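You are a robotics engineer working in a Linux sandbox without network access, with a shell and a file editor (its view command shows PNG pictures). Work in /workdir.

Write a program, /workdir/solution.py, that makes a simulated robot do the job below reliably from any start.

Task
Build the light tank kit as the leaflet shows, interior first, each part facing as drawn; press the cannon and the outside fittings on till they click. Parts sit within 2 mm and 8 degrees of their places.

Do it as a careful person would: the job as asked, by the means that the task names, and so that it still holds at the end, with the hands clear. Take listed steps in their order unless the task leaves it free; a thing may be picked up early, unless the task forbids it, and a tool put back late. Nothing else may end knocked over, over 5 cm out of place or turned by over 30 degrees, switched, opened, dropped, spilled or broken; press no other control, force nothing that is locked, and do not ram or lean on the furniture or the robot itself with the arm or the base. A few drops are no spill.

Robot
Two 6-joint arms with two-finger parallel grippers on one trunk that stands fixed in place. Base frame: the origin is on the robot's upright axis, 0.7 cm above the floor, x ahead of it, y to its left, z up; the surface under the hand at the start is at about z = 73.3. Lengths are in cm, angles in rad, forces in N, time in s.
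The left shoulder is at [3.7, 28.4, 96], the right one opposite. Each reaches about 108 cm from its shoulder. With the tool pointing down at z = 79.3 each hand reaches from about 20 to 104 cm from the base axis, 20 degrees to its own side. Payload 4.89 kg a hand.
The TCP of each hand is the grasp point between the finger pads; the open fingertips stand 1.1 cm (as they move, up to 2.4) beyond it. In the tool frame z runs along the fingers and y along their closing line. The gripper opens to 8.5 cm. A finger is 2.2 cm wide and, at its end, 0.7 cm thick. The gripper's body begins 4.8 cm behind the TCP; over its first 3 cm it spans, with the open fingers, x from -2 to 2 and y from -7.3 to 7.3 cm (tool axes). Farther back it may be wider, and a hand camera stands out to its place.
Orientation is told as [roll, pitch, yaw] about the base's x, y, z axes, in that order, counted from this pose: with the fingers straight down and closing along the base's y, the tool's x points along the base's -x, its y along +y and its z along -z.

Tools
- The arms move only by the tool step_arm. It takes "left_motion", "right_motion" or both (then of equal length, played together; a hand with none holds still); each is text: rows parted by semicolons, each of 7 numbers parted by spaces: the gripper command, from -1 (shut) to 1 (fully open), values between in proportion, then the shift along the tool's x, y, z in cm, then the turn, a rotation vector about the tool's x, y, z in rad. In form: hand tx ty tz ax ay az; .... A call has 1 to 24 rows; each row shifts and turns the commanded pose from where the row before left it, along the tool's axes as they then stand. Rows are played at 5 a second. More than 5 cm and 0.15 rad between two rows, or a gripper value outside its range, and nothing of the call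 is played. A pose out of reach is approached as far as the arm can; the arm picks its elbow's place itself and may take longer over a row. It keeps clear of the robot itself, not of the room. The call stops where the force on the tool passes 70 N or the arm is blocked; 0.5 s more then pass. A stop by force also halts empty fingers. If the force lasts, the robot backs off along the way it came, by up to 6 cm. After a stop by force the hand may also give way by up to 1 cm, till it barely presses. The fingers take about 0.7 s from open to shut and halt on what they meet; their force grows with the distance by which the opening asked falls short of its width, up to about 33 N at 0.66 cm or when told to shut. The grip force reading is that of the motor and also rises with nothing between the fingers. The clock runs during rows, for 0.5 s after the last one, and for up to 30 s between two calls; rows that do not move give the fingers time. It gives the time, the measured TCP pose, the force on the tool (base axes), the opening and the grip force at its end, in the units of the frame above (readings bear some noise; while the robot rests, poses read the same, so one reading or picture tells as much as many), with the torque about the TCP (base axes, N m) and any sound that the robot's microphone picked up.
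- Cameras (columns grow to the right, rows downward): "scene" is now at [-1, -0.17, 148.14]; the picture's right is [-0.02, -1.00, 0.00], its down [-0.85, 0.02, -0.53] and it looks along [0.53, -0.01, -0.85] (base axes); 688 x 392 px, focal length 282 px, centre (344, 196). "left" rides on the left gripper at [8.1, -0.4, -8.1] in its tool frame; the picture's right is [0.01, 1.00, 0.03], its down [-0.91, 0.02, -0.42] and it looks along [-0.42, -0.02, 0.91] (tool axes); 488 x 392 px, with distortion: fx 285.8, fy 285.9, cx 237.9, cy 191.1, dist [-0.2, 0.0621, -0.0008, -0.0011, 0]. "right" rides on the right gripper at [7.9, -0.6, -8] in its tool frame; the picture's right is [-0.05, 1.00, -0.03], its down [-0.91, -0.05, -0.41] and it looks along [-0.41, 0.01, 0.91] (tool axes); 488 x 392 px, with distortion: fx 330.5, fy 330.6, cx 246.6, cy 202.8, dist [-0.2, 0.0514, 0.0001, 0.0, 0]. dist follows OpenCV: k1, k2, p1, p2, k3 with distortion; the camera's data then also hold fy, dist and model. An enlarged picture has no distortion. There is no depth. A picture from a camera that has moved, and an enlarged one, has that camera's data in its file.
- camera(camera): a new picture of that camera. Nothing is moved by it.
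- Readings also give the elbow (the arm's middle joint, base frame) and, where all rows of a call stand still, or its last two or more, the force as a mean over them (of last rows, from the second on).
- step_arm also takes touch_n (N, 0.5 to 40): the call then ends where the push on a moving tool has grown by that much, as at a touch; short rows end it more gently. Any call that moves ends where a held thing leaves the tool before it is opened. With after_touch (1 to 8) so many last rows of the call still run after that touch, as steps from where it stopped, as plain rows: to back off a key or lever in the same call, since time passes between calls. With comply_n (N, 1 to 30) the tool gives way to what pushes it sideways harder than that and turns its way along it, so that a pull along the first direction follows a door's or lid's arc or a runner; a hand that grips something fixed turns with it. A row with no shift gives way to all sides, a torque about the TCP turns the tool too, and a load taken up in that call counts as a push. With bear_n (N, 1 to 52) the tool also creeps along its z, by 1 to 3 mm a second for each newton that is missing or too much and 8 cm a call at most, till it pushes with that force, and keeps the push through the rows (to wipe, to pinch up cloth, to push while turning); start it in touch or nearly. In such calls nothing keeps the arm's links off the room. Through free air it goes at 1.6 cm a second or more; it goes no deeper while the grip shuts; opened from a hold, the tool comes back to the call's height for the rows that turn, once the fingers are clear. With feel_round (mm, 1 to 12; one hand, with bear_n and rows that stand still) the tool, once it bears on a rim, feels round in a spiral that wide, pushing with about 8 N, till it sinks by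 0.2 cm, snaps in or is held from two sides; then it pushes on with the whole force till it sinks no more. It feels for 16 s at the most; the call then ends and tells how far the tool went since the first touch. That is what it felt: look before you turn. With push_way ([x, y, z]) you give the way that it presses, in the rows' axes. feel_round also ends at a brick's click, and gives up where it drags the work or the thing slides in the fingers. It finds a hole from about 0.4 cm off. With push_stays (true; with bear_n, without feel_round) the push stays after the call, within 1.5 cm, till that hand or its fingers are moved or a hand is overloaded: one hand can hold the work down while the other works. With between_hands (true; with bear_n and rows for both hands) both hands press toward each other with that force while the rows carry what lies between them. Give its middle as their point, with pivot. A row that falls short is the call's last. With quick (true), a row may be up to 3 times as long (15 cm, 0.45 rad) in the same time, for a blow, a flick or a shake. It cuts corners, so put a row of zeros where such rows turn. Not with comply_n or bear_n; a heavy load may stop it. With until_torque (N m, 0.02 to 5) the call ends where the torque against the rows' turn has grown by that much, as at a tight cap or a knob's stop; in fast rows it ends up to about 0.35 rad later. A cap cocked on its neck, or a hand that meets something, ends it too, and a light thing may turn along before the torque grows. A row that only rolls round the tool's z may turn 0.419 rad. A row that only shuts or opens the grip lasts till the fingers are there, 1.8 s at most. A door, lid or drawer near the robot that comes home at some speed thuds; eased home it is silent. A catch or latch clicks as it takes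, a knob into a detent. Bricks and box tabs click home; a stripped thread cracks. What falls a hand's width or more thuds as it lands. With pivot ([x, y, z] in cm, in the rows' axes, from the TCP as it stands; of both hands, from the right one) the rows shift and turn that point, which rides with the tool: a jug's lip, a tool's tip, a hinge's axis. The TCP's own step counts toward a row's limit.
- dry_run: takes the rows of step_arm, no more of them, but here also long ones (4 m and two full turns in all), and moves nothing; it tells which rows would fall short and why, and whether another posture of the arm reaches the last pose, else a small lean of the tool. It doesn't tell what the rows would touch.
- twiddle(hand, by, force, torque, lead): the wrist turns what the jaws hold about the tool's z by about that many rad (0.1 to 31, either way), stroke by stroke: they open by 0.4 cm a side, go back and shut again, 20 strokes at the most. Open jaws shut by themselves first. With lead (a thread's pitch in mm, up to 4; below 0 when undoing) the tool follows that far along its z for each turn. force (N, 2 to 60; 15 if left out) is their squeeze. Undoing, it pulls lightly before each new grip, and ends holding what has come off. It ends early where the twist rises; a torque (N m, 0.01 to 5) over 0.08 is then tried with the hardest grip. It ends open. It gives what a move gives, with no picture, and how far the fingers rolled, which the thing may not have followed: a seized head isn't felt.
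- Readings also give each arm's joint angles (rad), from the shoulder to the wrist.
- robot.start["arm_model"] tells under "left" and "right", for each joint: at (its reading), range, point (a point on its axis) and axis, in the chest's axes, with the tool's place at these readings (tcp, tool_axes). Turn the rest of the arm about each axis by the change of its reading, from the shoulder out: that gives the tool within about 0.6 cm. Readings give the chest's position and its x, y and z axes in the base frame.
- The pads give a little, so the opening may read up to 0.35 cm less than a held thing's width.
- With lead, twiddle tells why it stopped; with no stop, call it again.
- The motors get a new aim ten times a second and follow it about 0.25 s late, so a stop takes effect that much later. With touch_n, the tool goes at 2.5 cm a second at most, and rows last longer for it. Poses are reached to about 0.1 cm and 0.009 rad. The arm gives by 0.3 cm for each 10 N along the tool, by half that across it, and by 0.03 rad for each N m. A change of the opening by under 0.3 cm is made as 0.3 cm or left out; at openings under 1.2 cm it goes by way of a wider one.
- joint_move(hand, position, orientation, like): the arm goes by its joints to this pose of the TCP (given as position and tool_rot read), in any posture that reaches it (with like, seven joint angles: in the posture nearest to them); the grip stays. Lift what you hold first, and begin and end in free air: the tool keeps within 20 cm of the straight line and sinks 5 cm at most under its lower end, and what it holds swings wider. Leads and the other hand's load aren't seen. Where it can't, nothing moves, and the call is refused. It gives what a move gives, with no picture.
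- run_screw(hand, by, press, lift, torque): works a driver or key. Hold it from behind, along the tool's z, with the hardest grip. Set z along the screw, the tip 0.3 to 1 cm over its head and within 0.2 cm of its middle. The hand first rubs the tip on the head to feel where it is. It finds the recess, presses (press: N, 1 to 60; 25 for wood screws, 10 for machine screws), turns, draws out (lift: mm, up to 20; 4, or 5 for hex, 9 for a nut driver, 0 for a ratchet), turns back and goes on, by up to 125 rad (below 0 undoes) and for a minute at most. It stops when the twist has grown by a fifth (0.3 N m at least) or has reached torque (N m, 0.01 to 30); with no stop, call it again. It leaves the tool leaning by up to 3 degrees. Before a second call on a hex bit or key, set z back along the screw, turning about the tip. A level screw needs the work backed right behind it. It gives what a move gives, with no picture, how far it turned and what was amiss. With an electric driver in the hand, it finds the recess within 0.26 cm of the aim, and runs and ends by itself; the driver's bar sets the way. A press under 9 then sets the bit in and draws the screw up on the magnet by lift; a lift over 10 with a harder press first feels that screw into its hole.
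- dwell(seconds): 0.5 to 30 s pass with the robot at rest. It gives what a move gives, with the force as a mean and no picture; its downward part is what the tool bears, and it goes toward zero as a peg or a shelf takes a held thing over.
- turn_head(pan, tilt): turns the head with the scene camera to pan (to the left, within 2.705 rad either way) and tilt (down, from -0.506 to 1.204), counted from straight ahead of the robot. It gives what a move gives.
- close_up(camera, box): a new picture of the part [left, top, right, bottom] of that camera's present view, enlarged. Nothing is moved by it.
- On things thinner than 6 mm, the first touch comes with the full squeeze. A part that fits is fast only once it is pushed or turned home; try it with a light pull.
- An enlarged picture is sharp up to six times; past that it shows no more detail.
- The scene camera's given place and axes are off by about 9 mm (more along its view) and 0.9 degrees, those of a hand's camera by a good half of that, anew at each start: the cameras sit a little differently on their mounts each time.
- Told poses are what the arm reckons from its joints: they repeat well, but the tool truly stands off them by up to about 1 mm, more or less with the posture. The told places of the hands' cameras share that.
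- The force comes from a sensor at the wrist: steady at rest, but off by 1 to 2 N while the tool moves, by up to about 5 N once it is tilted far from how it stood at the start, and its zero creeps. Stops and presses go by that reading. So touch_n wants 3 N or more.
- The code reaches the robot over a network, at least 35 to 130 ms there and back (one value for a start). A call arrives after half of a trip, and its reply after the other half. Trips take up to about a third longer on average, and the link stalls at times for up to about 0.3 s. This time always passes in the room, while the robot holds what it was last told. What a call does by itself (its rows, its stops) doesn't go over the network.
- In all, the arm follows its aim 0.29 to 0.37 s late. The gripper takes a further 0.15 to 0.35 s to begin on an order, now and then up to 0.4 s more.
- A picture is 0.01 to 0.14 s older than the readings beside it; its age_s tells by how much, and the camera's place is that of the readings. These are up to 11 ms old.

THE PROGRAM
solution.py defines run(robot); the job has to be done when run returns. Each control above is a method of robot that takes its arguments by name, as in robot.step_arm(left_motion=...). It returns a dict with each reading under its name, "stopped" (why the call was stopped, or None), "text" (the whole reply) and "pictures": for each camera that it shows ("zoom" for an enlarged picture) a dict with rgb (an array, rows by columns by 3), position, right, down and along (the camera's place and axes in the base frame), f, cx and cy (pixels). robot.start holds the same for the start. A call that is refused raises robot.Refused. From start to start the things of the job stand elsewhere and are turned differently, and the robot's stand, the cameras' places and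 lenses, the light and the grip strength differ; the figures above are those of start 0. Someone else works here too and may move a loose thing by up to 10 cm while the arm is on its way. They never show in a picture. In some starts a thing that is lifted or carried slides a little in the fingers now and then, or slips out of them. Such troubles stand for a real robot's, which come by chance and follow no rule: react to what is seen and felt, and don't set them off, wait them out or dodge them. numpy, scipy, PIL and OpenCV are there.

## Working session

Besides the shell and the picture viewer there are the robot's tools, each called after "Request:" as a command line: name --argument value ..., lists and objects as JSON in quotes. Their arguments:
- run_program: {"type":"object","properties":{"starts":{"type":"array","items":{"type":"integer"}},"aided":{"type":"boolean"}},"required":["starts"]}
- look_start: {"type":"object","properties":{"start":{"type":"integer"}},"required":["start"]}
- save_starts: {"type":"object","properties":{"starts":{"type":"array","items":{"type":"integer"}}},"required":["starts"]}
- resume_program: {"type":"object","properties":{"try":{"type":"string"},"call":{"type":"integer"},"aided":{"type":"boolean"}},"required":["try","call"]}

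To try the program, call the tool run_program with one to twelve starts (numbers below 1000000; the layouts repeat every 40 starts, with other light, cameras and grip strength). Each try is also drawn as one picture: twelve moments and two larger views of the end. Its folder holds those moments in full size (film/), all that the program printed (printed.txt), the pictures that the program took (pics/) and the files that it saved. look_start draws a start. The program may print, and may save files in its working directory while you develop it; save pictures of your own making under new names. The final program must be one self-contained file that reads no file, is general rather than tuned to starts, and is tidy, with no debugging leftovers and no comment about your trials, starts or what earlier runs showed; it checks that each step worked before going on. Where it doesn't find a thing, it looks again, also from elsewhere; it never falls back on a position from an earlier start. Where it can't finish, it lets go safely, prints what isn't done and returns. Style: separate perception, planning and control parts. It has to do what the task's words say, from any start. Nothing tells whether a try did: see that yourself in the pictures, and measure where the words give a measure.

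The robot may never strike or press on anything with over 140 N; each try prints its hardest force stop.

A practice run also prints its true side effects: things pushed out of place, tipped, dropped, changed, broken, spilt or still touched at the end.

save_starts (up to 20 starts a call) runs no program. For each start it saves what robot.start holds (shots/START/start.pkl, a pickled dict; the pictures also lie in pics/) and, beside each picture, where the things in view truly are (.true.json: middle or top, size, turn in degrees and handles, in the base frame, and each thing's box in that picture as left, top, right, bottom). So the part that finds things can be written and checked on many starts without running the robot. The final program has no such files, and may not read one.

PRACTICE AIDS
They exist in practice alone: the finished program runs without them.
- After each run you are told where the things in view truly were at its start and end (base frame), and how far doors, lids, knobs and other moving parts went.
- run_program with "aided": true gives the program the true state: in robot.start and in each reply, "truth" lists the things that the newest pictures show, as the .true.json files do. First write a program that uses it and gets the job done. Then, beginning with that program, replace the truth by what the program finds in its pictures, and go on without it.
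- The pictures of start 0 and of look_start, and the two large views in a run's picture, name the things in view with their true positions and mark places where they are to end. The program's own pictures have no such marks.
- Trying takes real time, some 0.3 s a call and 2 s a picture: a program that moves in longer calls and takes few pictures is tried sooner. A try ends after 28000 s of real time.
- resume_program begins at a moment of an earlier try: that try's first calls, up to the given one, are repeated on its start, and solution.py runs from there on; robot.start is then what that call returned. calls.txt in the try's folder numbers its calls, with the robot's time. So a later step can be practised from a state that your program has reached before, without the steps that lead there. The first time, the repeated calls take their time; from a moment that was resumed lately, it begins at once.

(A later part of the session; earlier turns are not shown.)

View /workdir/dev/v/a.png

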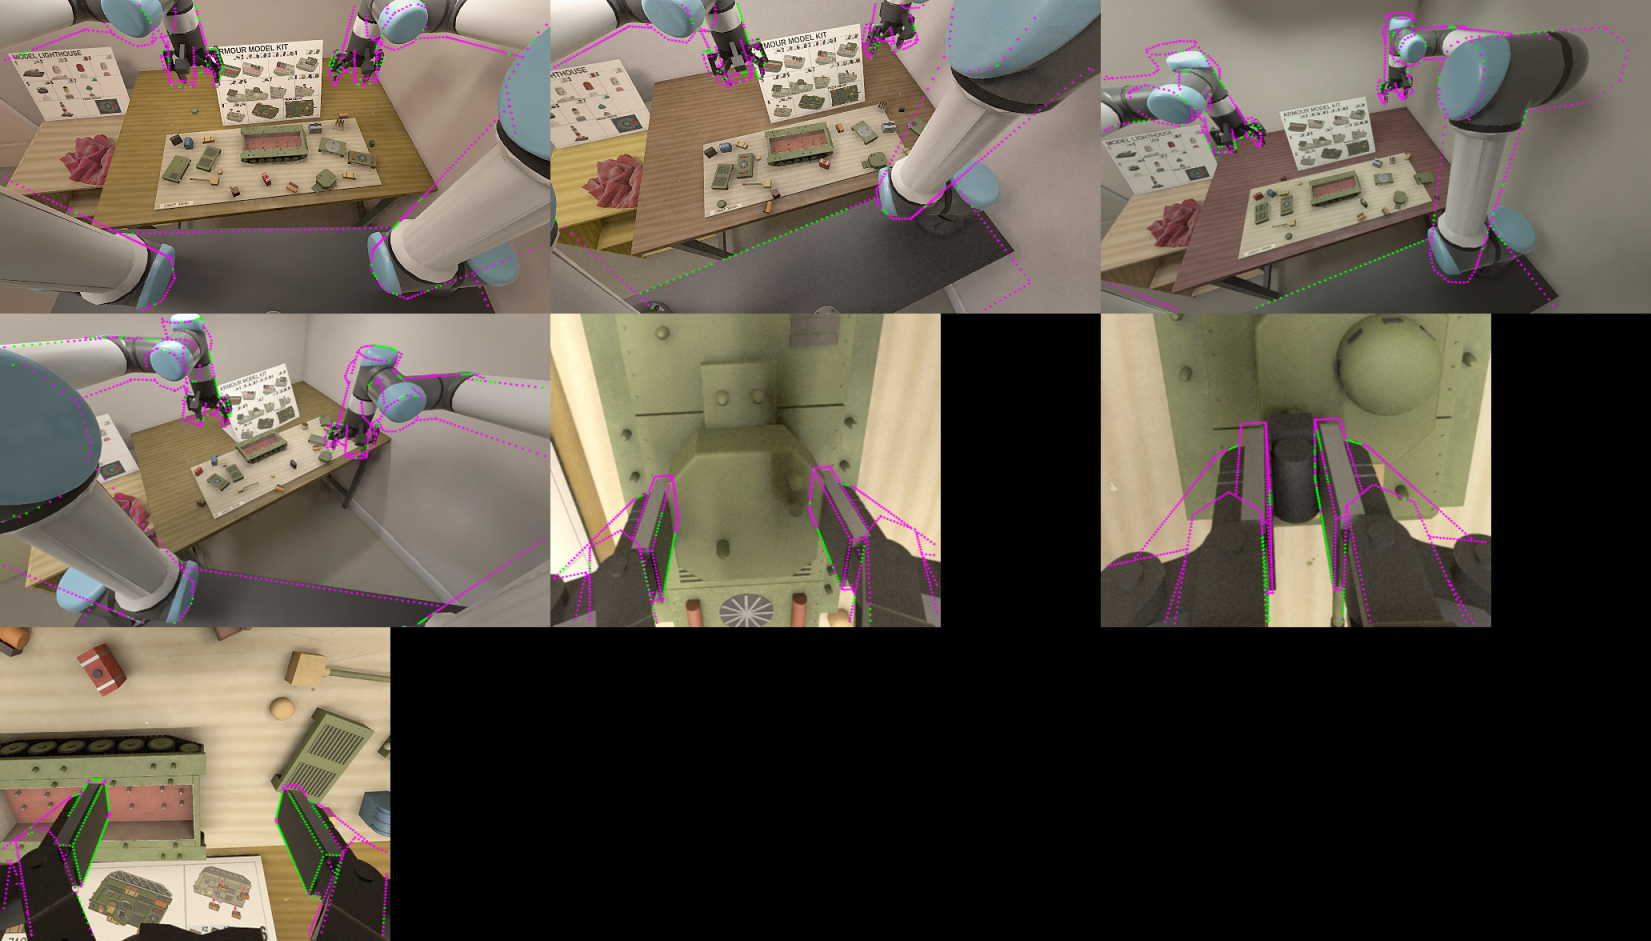

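```bash
cd /workdir/dev; sed -n '/^def run/,$p' exp2.py | cut -c1-260; cat ../runs/007_start0/printed.txt | cut -c1-200 | head -60; grep -v '^$' ../runs/006_start0/printed.txt | grep -i -E 'touch|seat' | cut -c1-160 | head -24
```

```text
def run(robot):
    np.set_printoptions(suppress=True,precision=2,linewidth=170)
    robot.start['pictures']={k:robot.camera(camera=k)['pictures'][k] for k in ('left','right')}
    b=Bot(robot); s=1.051; b.log+=[dict(tag='x')]*2
    home={'left':pose(DOWN,[40,30,110]),'right':pose(DOWN,[40,-30,110])}
    PL=[('turret',(2.5,0,6.2),Y,5.6,1.2),('cannon',(6.5,0,6.76),Y,2.6,.5),('cupola',(1.3,.9,8.9),Y,2.7,.3),('searchlight',(3.65,-1.7,8.9),Y,1.4,.3),('hatch',(8.8,2.9,6.2),X,2.1,.25),('crate',(2.4,5.8,4.4),X,4.4,.4)]
    def say(t,k,r,ref=None):
        extra=[l for l in r['text'].split('\n') if not l.startswith(('left_','right_','chest','head','clock','left joints','right joints'))]
        print(' ',t,np.array(r[k+'_position'])-(0 if ref is None else ref[:3,3]),r[k+'_contact_force'],r[k+'_opening'],extra,{a:r[a] for a in r if not a.startswith(('left','right','chest','head','clock','text','stopped','pictures','truth'))})
    for n,seat,ax,w,tz in PL:
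        P=np.array(PO[n][0])@shift([.23*s*(n=='turret'),0,0]); k='left' if P[1,3]>0 else 'right'; w*=s
        goal=np.array(HT)@shift(np.array(seat)*s); best=None
        for sg in (1,-1):
            G=pose(np.c_[np.cross(sg*ax,-Z),sg*ax,-Z],[0,0,tz*s+tip(w)])
            c=max(abs(ik(k,P@G)[2]),abs(ik(k,goal@G)[2])+.5)
            if best is None or c<best[0]: best=c,G
        G=best[1]; print(n,k); up=lambda T,h: shift([0,0,h])@T
        b.grip[k]=(w+.9)/4.25-1
        b.go(k,up(P@G,14),up(P@G,4))
        b.go(k,P@G,step=1,touch_n=8)
        b.jaws(k,0)
        b.go(k,up(P@G,2),up(P@G,14),step=2)
        b.go(k,up(goal@G,10),up(goal@G,1.5)); b.go(k,up(goal@G,1.0))
        b.zoom(k,apply(b.T(k)@inverse(G),[0,0,1.2]),max(w,4),n+':hover')
        say('touch',k,b.go(k,up(goal@G,-.3),step=.15,touch_n=6,rest=0),goal@G)
        for f in (8,15,25,35,50): say('bear%d'%f,k,b.rows(k,[[-1,0,0,0,0,0,0]]*5,bear_n=f),goal@G)
        b.zoom(k,apply(b.T(k)@inverse(G),[0,0,1.2]),max(w,4),n+':pressed')
        say('open',k,b.jaws(k,w+.6),goal@G)
        b.go(k,up(goal@G,10)); b.zoom(k,goal[:3,3]+[0,0,1],max(w,3)+1,n+':done')
        print('  ',[(t['centre'],t['yaw'],t['foot_top_z']) for t in b.r.camera(camera='scene')['truth'] if t['name'].endswith(n) or 'hull' in t['name']],goal[:3,3]); b.log.append(dict(tag='scene'))
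        b.go(k,home[k])
    b.save()
turret right
STOP stopped in row 9 (right hand): the force on the tool changed by as much as was asked; the commanded pose now lies on the row's line, as far along as the tool got
  touch [-0.01  0.02  0.05] [0.1, 0.5, 0.2] 5.89 ["stopped in row 9 (right hand): the force on the tool changed by as much as was asked; the commanded pose now lies on the row's line, as far along as 
  bear8 [-0.    0.02  0.04] [-1.4, -0.6, 7.5] 5.89 [] {}
  bear15 [0.02 0.03 0.04] [-3.1, -2.0, 15.0] 5.89 [] {}
  bear25 [0.03 0.04 0.04] [-4.6, -2.9, 24.3] 5.89 [] {}
  bear35 [0.04 0.05 0.04] [-6.9, -4.4, 33.8] 5.89 [] {}
  bear50 [0.06 0.08 0.06] [-6.8, -3.6, 49.6] 5.89 [] {}
  open [0.09 0.08 0.07] [0.3, 0.4, 0.3] 6.5 [] {}
   [([49.2, -0.6, 76.8], -86.0, [74.2, 79.4]), ([49.5, -3.9, 82.4], -86.0, [80.7, 84.1])] [49.38 -2.94 80.61]
cannon left
STOP stopped in row 3 (left hand): the force on the tool passed its limit at 70 N (the readings are from after the stop); the commanded pose is now the measured one
STOP stopped in row 7 (left hand): the force on the tool changed by as much as was asked; the commanded pose now lies on the row's line, as far along as the tool got
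  touch [-0.   -0.04  0.4 ] [1.3, -0.1, 1.9] 2.74 ['stops so far: 1, the hardest at 70 N', "stopped in row 7 (left hand): the force on the tool changed by as much as was asked; the commanded pose now 
  bear8 [ 0.01 -0.02  0.36] [1.7, -1.7, 6.8] 2.74 ['stops so far: 1, the hardest at 70 N'] {'stops so far': '1, the hardest at 70 N'}
  bear15 [ 0.06 -0.07  0.23] [-0.2, -0.1, 15.5] 2.74 ['heard: snap', 'stops so far: 1, the hardest at 70 N'] {'heard': 'snap', 'stops so far': '1, the hardest at 70 N'}
  bear25 [ 0.1  -0.11  0.21] [-1.1, 0.5, 23.9] 2.74 ['stops so far: 1, the hardest at 70 N'] {'stops so far': '1, the hardest at 70 N'}
  bear35 [ 0.12 -0.16  0.21] [-3.4, 2.4, 34.9] 2.74 ['stops so far: 1, the hardest at 70 N'] {'stops so far': '1, the hardest at 70 N'}
  bear50 [ 0.12 -0.15  0.18] [-3.7, 3.2, 49.6] 2.74 ['stops so far: 1, the hardest at 70 N'] {'stops so far': '1, the hardest at 70 N'}
  open [ 0.13 -0.12  0.24] [0.8, -0.6, -0.5] 3.31 ['stops so far: 1, the hardest at 70 N'] {'stops so far': '1, the hardest at 70 N'}
   [([49.3, -0.6, 76.8], -86.0, [74.2, 79.4]), ([50.1, -11.0, 82.2], -86.0, [81.3, 83.2])] [49.65 -7.13 81.2 ]
cupola left
STOP stopped in row 9 (left hand): the force on the tool changed by as much as was asked; the commanded pose now lies on the row's line, as far along as the tool got
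  touch [0.04 0.01 0.2 ] [1.0, -0.3, 1.4] 2.85 ['stops so far: 1, the hardest at 70 N', "stopped in row 9 (left hand): the force on the tool changed by as much as was asked; the commanded pose now lie
  bear8 [ 0.07 -0.02  0.18] [0.0, 0.9, 7.6] 2.85 ['stops so far: 1, the hardest at 70 N'] {'stops so far': '1, the hardest at 70 N'}
  bear15 [ 0.08 -0.03  0.17] [0.9, 1.2, 13.1] 2.85 ['stops so far: 1, the hardest at 70 N'] {'stops so far': '1, the hardest at 70 N'}
  bear25 [ 0.09 -0.01  0.06] [-3.3, 3.7, 25.9] 2.85 ['heard: snap', 'stops so far: 1, the hardest at 70 N'] {'heard': 'snap', 'stops so far': '1, the hardest at 70 N'}
  bear35 [ 0.11 -0.01  0.06] [-3.5, 5.0, 36.4] 2.85 ['stops so far: 1, the hardest at 70 N'] {'stops so far': '1, the hardest at 70 N'}
  bear50 [ 0.16 -0.06 -0.24] [-5.6, 3.4, 47.2] 2.85 ['stops so far: 1, the hardest at 70 N'] {'stops so far': '1, the hardest at 70 N'}
  open [ 0.14 -0.05 -0.21] [0.2, -0.5, 0.6] 3.46 ['stops so far: 1, the hardest at 70 N'] {'stops so far': '1, the hardest at 70 N'}
   [([49.3, -0.6, 76.8], -86.0, [74.2, 79.4]), ([50.4, -1.7, 84.3], -87.0, [83.5, 85.2])] [50.25 -1.62 83.45]
searchlight right
STOP stopped in row 7 (right hand): the force on the tool changed by as much as was asked; the commanded pose now lies on the row's line, as far along as the tool got
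  touch [ 0.05 -0.01  0.57] [0.1, 0.0, -0.5] 1.44 ['stops so far: 1, the hardest at 70 N', "stopped in row 7 (right hand): the force on the tool changed by as much as was asked; the commanded pose now
  bear8 [0.06 0.   0.47] [-1.2, -0.9, 9.2] 1.44 ['stops so far: 1, the hardest at 70 N'] {'stops so far': '1, the hardest at 70 N'}
  bear15 [0.07 0.03 0.11] [0.3, -1.3, 9.2] 1.44 ['heard: snap', 'stops so far: 1, the hardest at 70 N'] {'heard': 'snap', 'stops so far': '1, the hardest at 70 N'}
  bear25 [0.11 0.04 0.04] [-3.1, -3.9, 25.5] 1.44 ['stops so far: 1, the hardest at 70 N'] {'stops so far': '1, the hardest at 70 N'}
  bear35 [0.12 0.05 0.03] [-5.2, -2.3, 34.4] 1.44 ['stops so far: 1, the hardest at 70 N'] {'stops so far': '1, the hardest at 70 N'}
  bear50 [0.15 0.08 0.02] [-8.4, -4.4, 48.7] 1.44 ['stops so far: 1, the hardest at 70 N'] {'stops so far': '1, the hardest at 70 N'}
  open [0.16 0.08 0.05] [0.0, 0.3, 0.3] 2.09 ['stops so far: 1, the hardest at 70 N'] {'stops so far': '1, the hardest at 70 N'}
   [([49.3, -0.6, 76.8], -86.0, [74.2, 79.4]), ([47.8, -4.2, 84.6], -86.0, [83.5, 85.7])] [47.68 -4.25 83.45]
hatch left
STOP stopped in row 7 (left hand): the force on the tool changed by as much as was asked; the commanded pose now lies on the row's line, as far along as the tool got
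  touch [-0.   -0.1   0.61] [0.6, -0.3, -0.5] 2.2 ['stops so far: 1, the hardest at 70 N', "stopped in row 7 (left hand): the force on the tool changed by as much as was asked; the commanded pose now 
  bear8 [ 0.06 -0.01  0.03] [2.5, -0.2, 7.2] 2.2 ['heard: snap', 'stops so far: 1, the hardest at 70 N'] {'heard': 'snap', 'stops so far': '1, the hardest at 70 N'}
  bear15 [ 0.06 -0.02  0.03] [1.3, 1.0, 13.6] 2.2 ['stops so far: 1, the hardest at 70 N'] {'stops so far': '1, the hardest at 70 N'}
  bear25 [ 0.07 -0.02  0.03] [-1.0, 3.6, 24.2] 2.2 ['stops so far: 1, the hardest at 70 N'] {'stops so far': '1, the hardest at 70 N'}
  bear35 [ 0.07 -0.04  0.02] [-3.0, 4.8, 35.0] 2.2 ['stops so far: 1, the hardest at 70 N'] {'stops so far': '1, the hardest at 70 N'}
  bear50 [ 0.13 -0.17 -0.19] [-5.8, 4.0, 48.3] 2.2 ['stops so far: 1, the hardest at 70 N'] {'stops so far': '1, the hardest at 70 N'}
  open [ 0.13 -0.08 -0.13] [0.4, -0.4, -0.4] 2.81 ['stops so far: 1, the hardest at 70 N'] {'stops so far': '1, the hardest at 70 N'}
   [([49.3, -0.7, 76.8], -87.0, [74.2, 79.4]), ([52.9, -9.4, 81.3], -82.0, [80.7, 82.0])] [52.84 -9.35 80.62]
crate left
STOP stopped in row 8 (left hand): the force on the tool changed by as much as was asked; the commanded pose now lies on the row's line, as far along as the tool got
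  touch [0.03 0.01 0.18] [1.1, -0.9, -0.7] 4.67 ['heard: snap', 'stops so far: 1, the hardest at 70 N', "stopped in row 8 (left hand): the force on the tool changed by as much as was asked; the comman
  bear8 [ 0.03 -0.    0.17] [-1.1, 0.7, 6.8] 4.67 ['stops so far: 1, the hardest at 70 N'] {'stops so far': '1, the hardest at 70 N'}
  bear15 [ 0.04 -0.    0.17] [-2.7, 1.5, 13.6] 4.67 ['stops so far: 1, the hardest at 70 N'] {'stops so far': '1, the hardest at 70 N'}
  bear25 [ 0.04 -0.01  0.17] [-5.1, 3.5, 24.9] 4.67 ['stops so far: 1, the hardest at 70 N'] {'stops so far': '1, the hardest at 70 N'}
  bear35 [ 0.05 -0.02  0.16] [-4.9, 4.9, 34.2] 4.67 ['stops so far: 1, the hardest at 70 N'] {'stops so far': '1, the hardest at 70 N'}
  bear50 [ 0.06 -0.02  0.16] [-7.4, 4.5, 48.3] 4.67 ['stops so far: 1, the hardest at 70 N'] {'stops so far': '1, the hardest at 70 N'}
  open [ 0.07 -0.02  0.17] [-0.1, -0.4, 0.8] 5.28 ['stops so far: 1, the hardest at 70 N'] {'stops so far': '1, the hardest at 70 N'}
  touch [-0.024 -0.001  0.028] [-0.1, -0.7, 0.9] [0.05, 0.0, 0.01] 3.57 32.3 ["stopped in row 9 (left hand): the force on the tool changed by as much as was ask
seat left
  touch [ 0.039 -0.006  0.05 ] [0.0, -0.3, 1.9] [0.01, -0.01, 0.0] 2.74 32.7 ["stopped in row 9 (left hand): the force on the tool changed by as much as was ask
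   [{'name': 'tank lower hull', 'centre': [49.2, -0.6, 76.8], 'size': [25.4, 14.3, 5.2], 'yaw': -86.0, 'tilt': 0, 'foot_top_z': [74.2, 79.4]}, {'name': 'model s
  touch [ 0.005 -0.012  0.041] [0.3, -0.4, 0.3] [0.01, 0.01, 0.0] 3.34 33.2 ["stopped in row 9 (right hand): the force on the tool changed by as much as was ask
  touch [0.009 0.013 0.237] [0.5, 0.3, 1.5] [-0.05, 0.06, 0.0] 3.57 32.2 ["stopped in row 9 (right hand): the force on the tool changed by as much as was asked;
  touch [-0.032  0.047  0.103] [0.7, -0.2, 0.6] [0.04, 0.02, 0.0] 3.76 33.1 ["stopped in row 9 (left hand): the force on the tool changed by as much as was aske
  touch [ 0.041 -0.021  0.465] [0.0, 0.2, 0.7] [-0.02, 0.08, 0.02] 3.76 32.7 ["stopped in row 6 (left hand): the force on the tool changed by as much as was ask
  touch [-0.028 -0.011  0.38 ] [0.3, -0.6, 1.4] [0.1, 0.02, 0.01] 6.08 32.9 ["stopped in row 8 (left hand): the force on the tool changed by as much as was aske
  touch [0.003 0.03  0.459] [0.3, 0.7, 2.3] [-0.16, -0.04, -0.03] 6.08 32.2 ["stopped in row 7 (right hand): the force on the tool changed by as much as was ask
  touch [0.065 0.026 0.462] [0.0, -0.4, 0.5] [0.03, 0.0, 0.02] 5.43 32.8 ["stopped in row 7 (left hand): the force on the tool changed by as much as was asked; 
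  touch [0.04  0.045 0.994] [0.1, 0.3, 1.3] [-0.06, -0.01, 0.0] 5.55 32.6 ["stopped in row 4 (right hand): the force on the tool changed by as much as was asked
  touch [-0.021  0.029  0.698] [0.5, 0.7, 0.8] [-0.05, 0.05, 0.0] 5.89 32.6 ["stopped in row 6 (right hand): the force on the tool changed by as much as was ask
  touch [-0.103  0.166  0.227] [1.6, -1.9, 3.7] [0.14, 0.02, 0.0] 2.77 33.3 ["stopped in row 4 (left hand): the force on the tool changed by as much as was aske
  touch [-0.005  0.02   0.652] [0.8, -0.4, 0.4] [0.05, 0.1, 0.01] 2.85 32.8 ["stopped in row 6 (left hand): the force on the tool changed by as much as was aske
  touch [ 0.086 -0.003 -0.294] [-0.1, -0.2, 0.2] [0.04, -0.02, 0.0] 1.44 32.7 []
  touch [ 0.076 -0.08   1.659] [-0.2, -1.0, 2.5] [0.16, 0.0, 0.01] 2.2 33.0 ["stopped in row 4 (left hand): the force on the tool changed by as much as was aske
  touch [ 0.1   -0.024  1.47 ] [0.9, 0.0, 1.5] [-0.02, 0.11, 0.01] 4.67 32.7 ["stopped in row 4 (left hand): the force on the tool changed by as much as was ask
```

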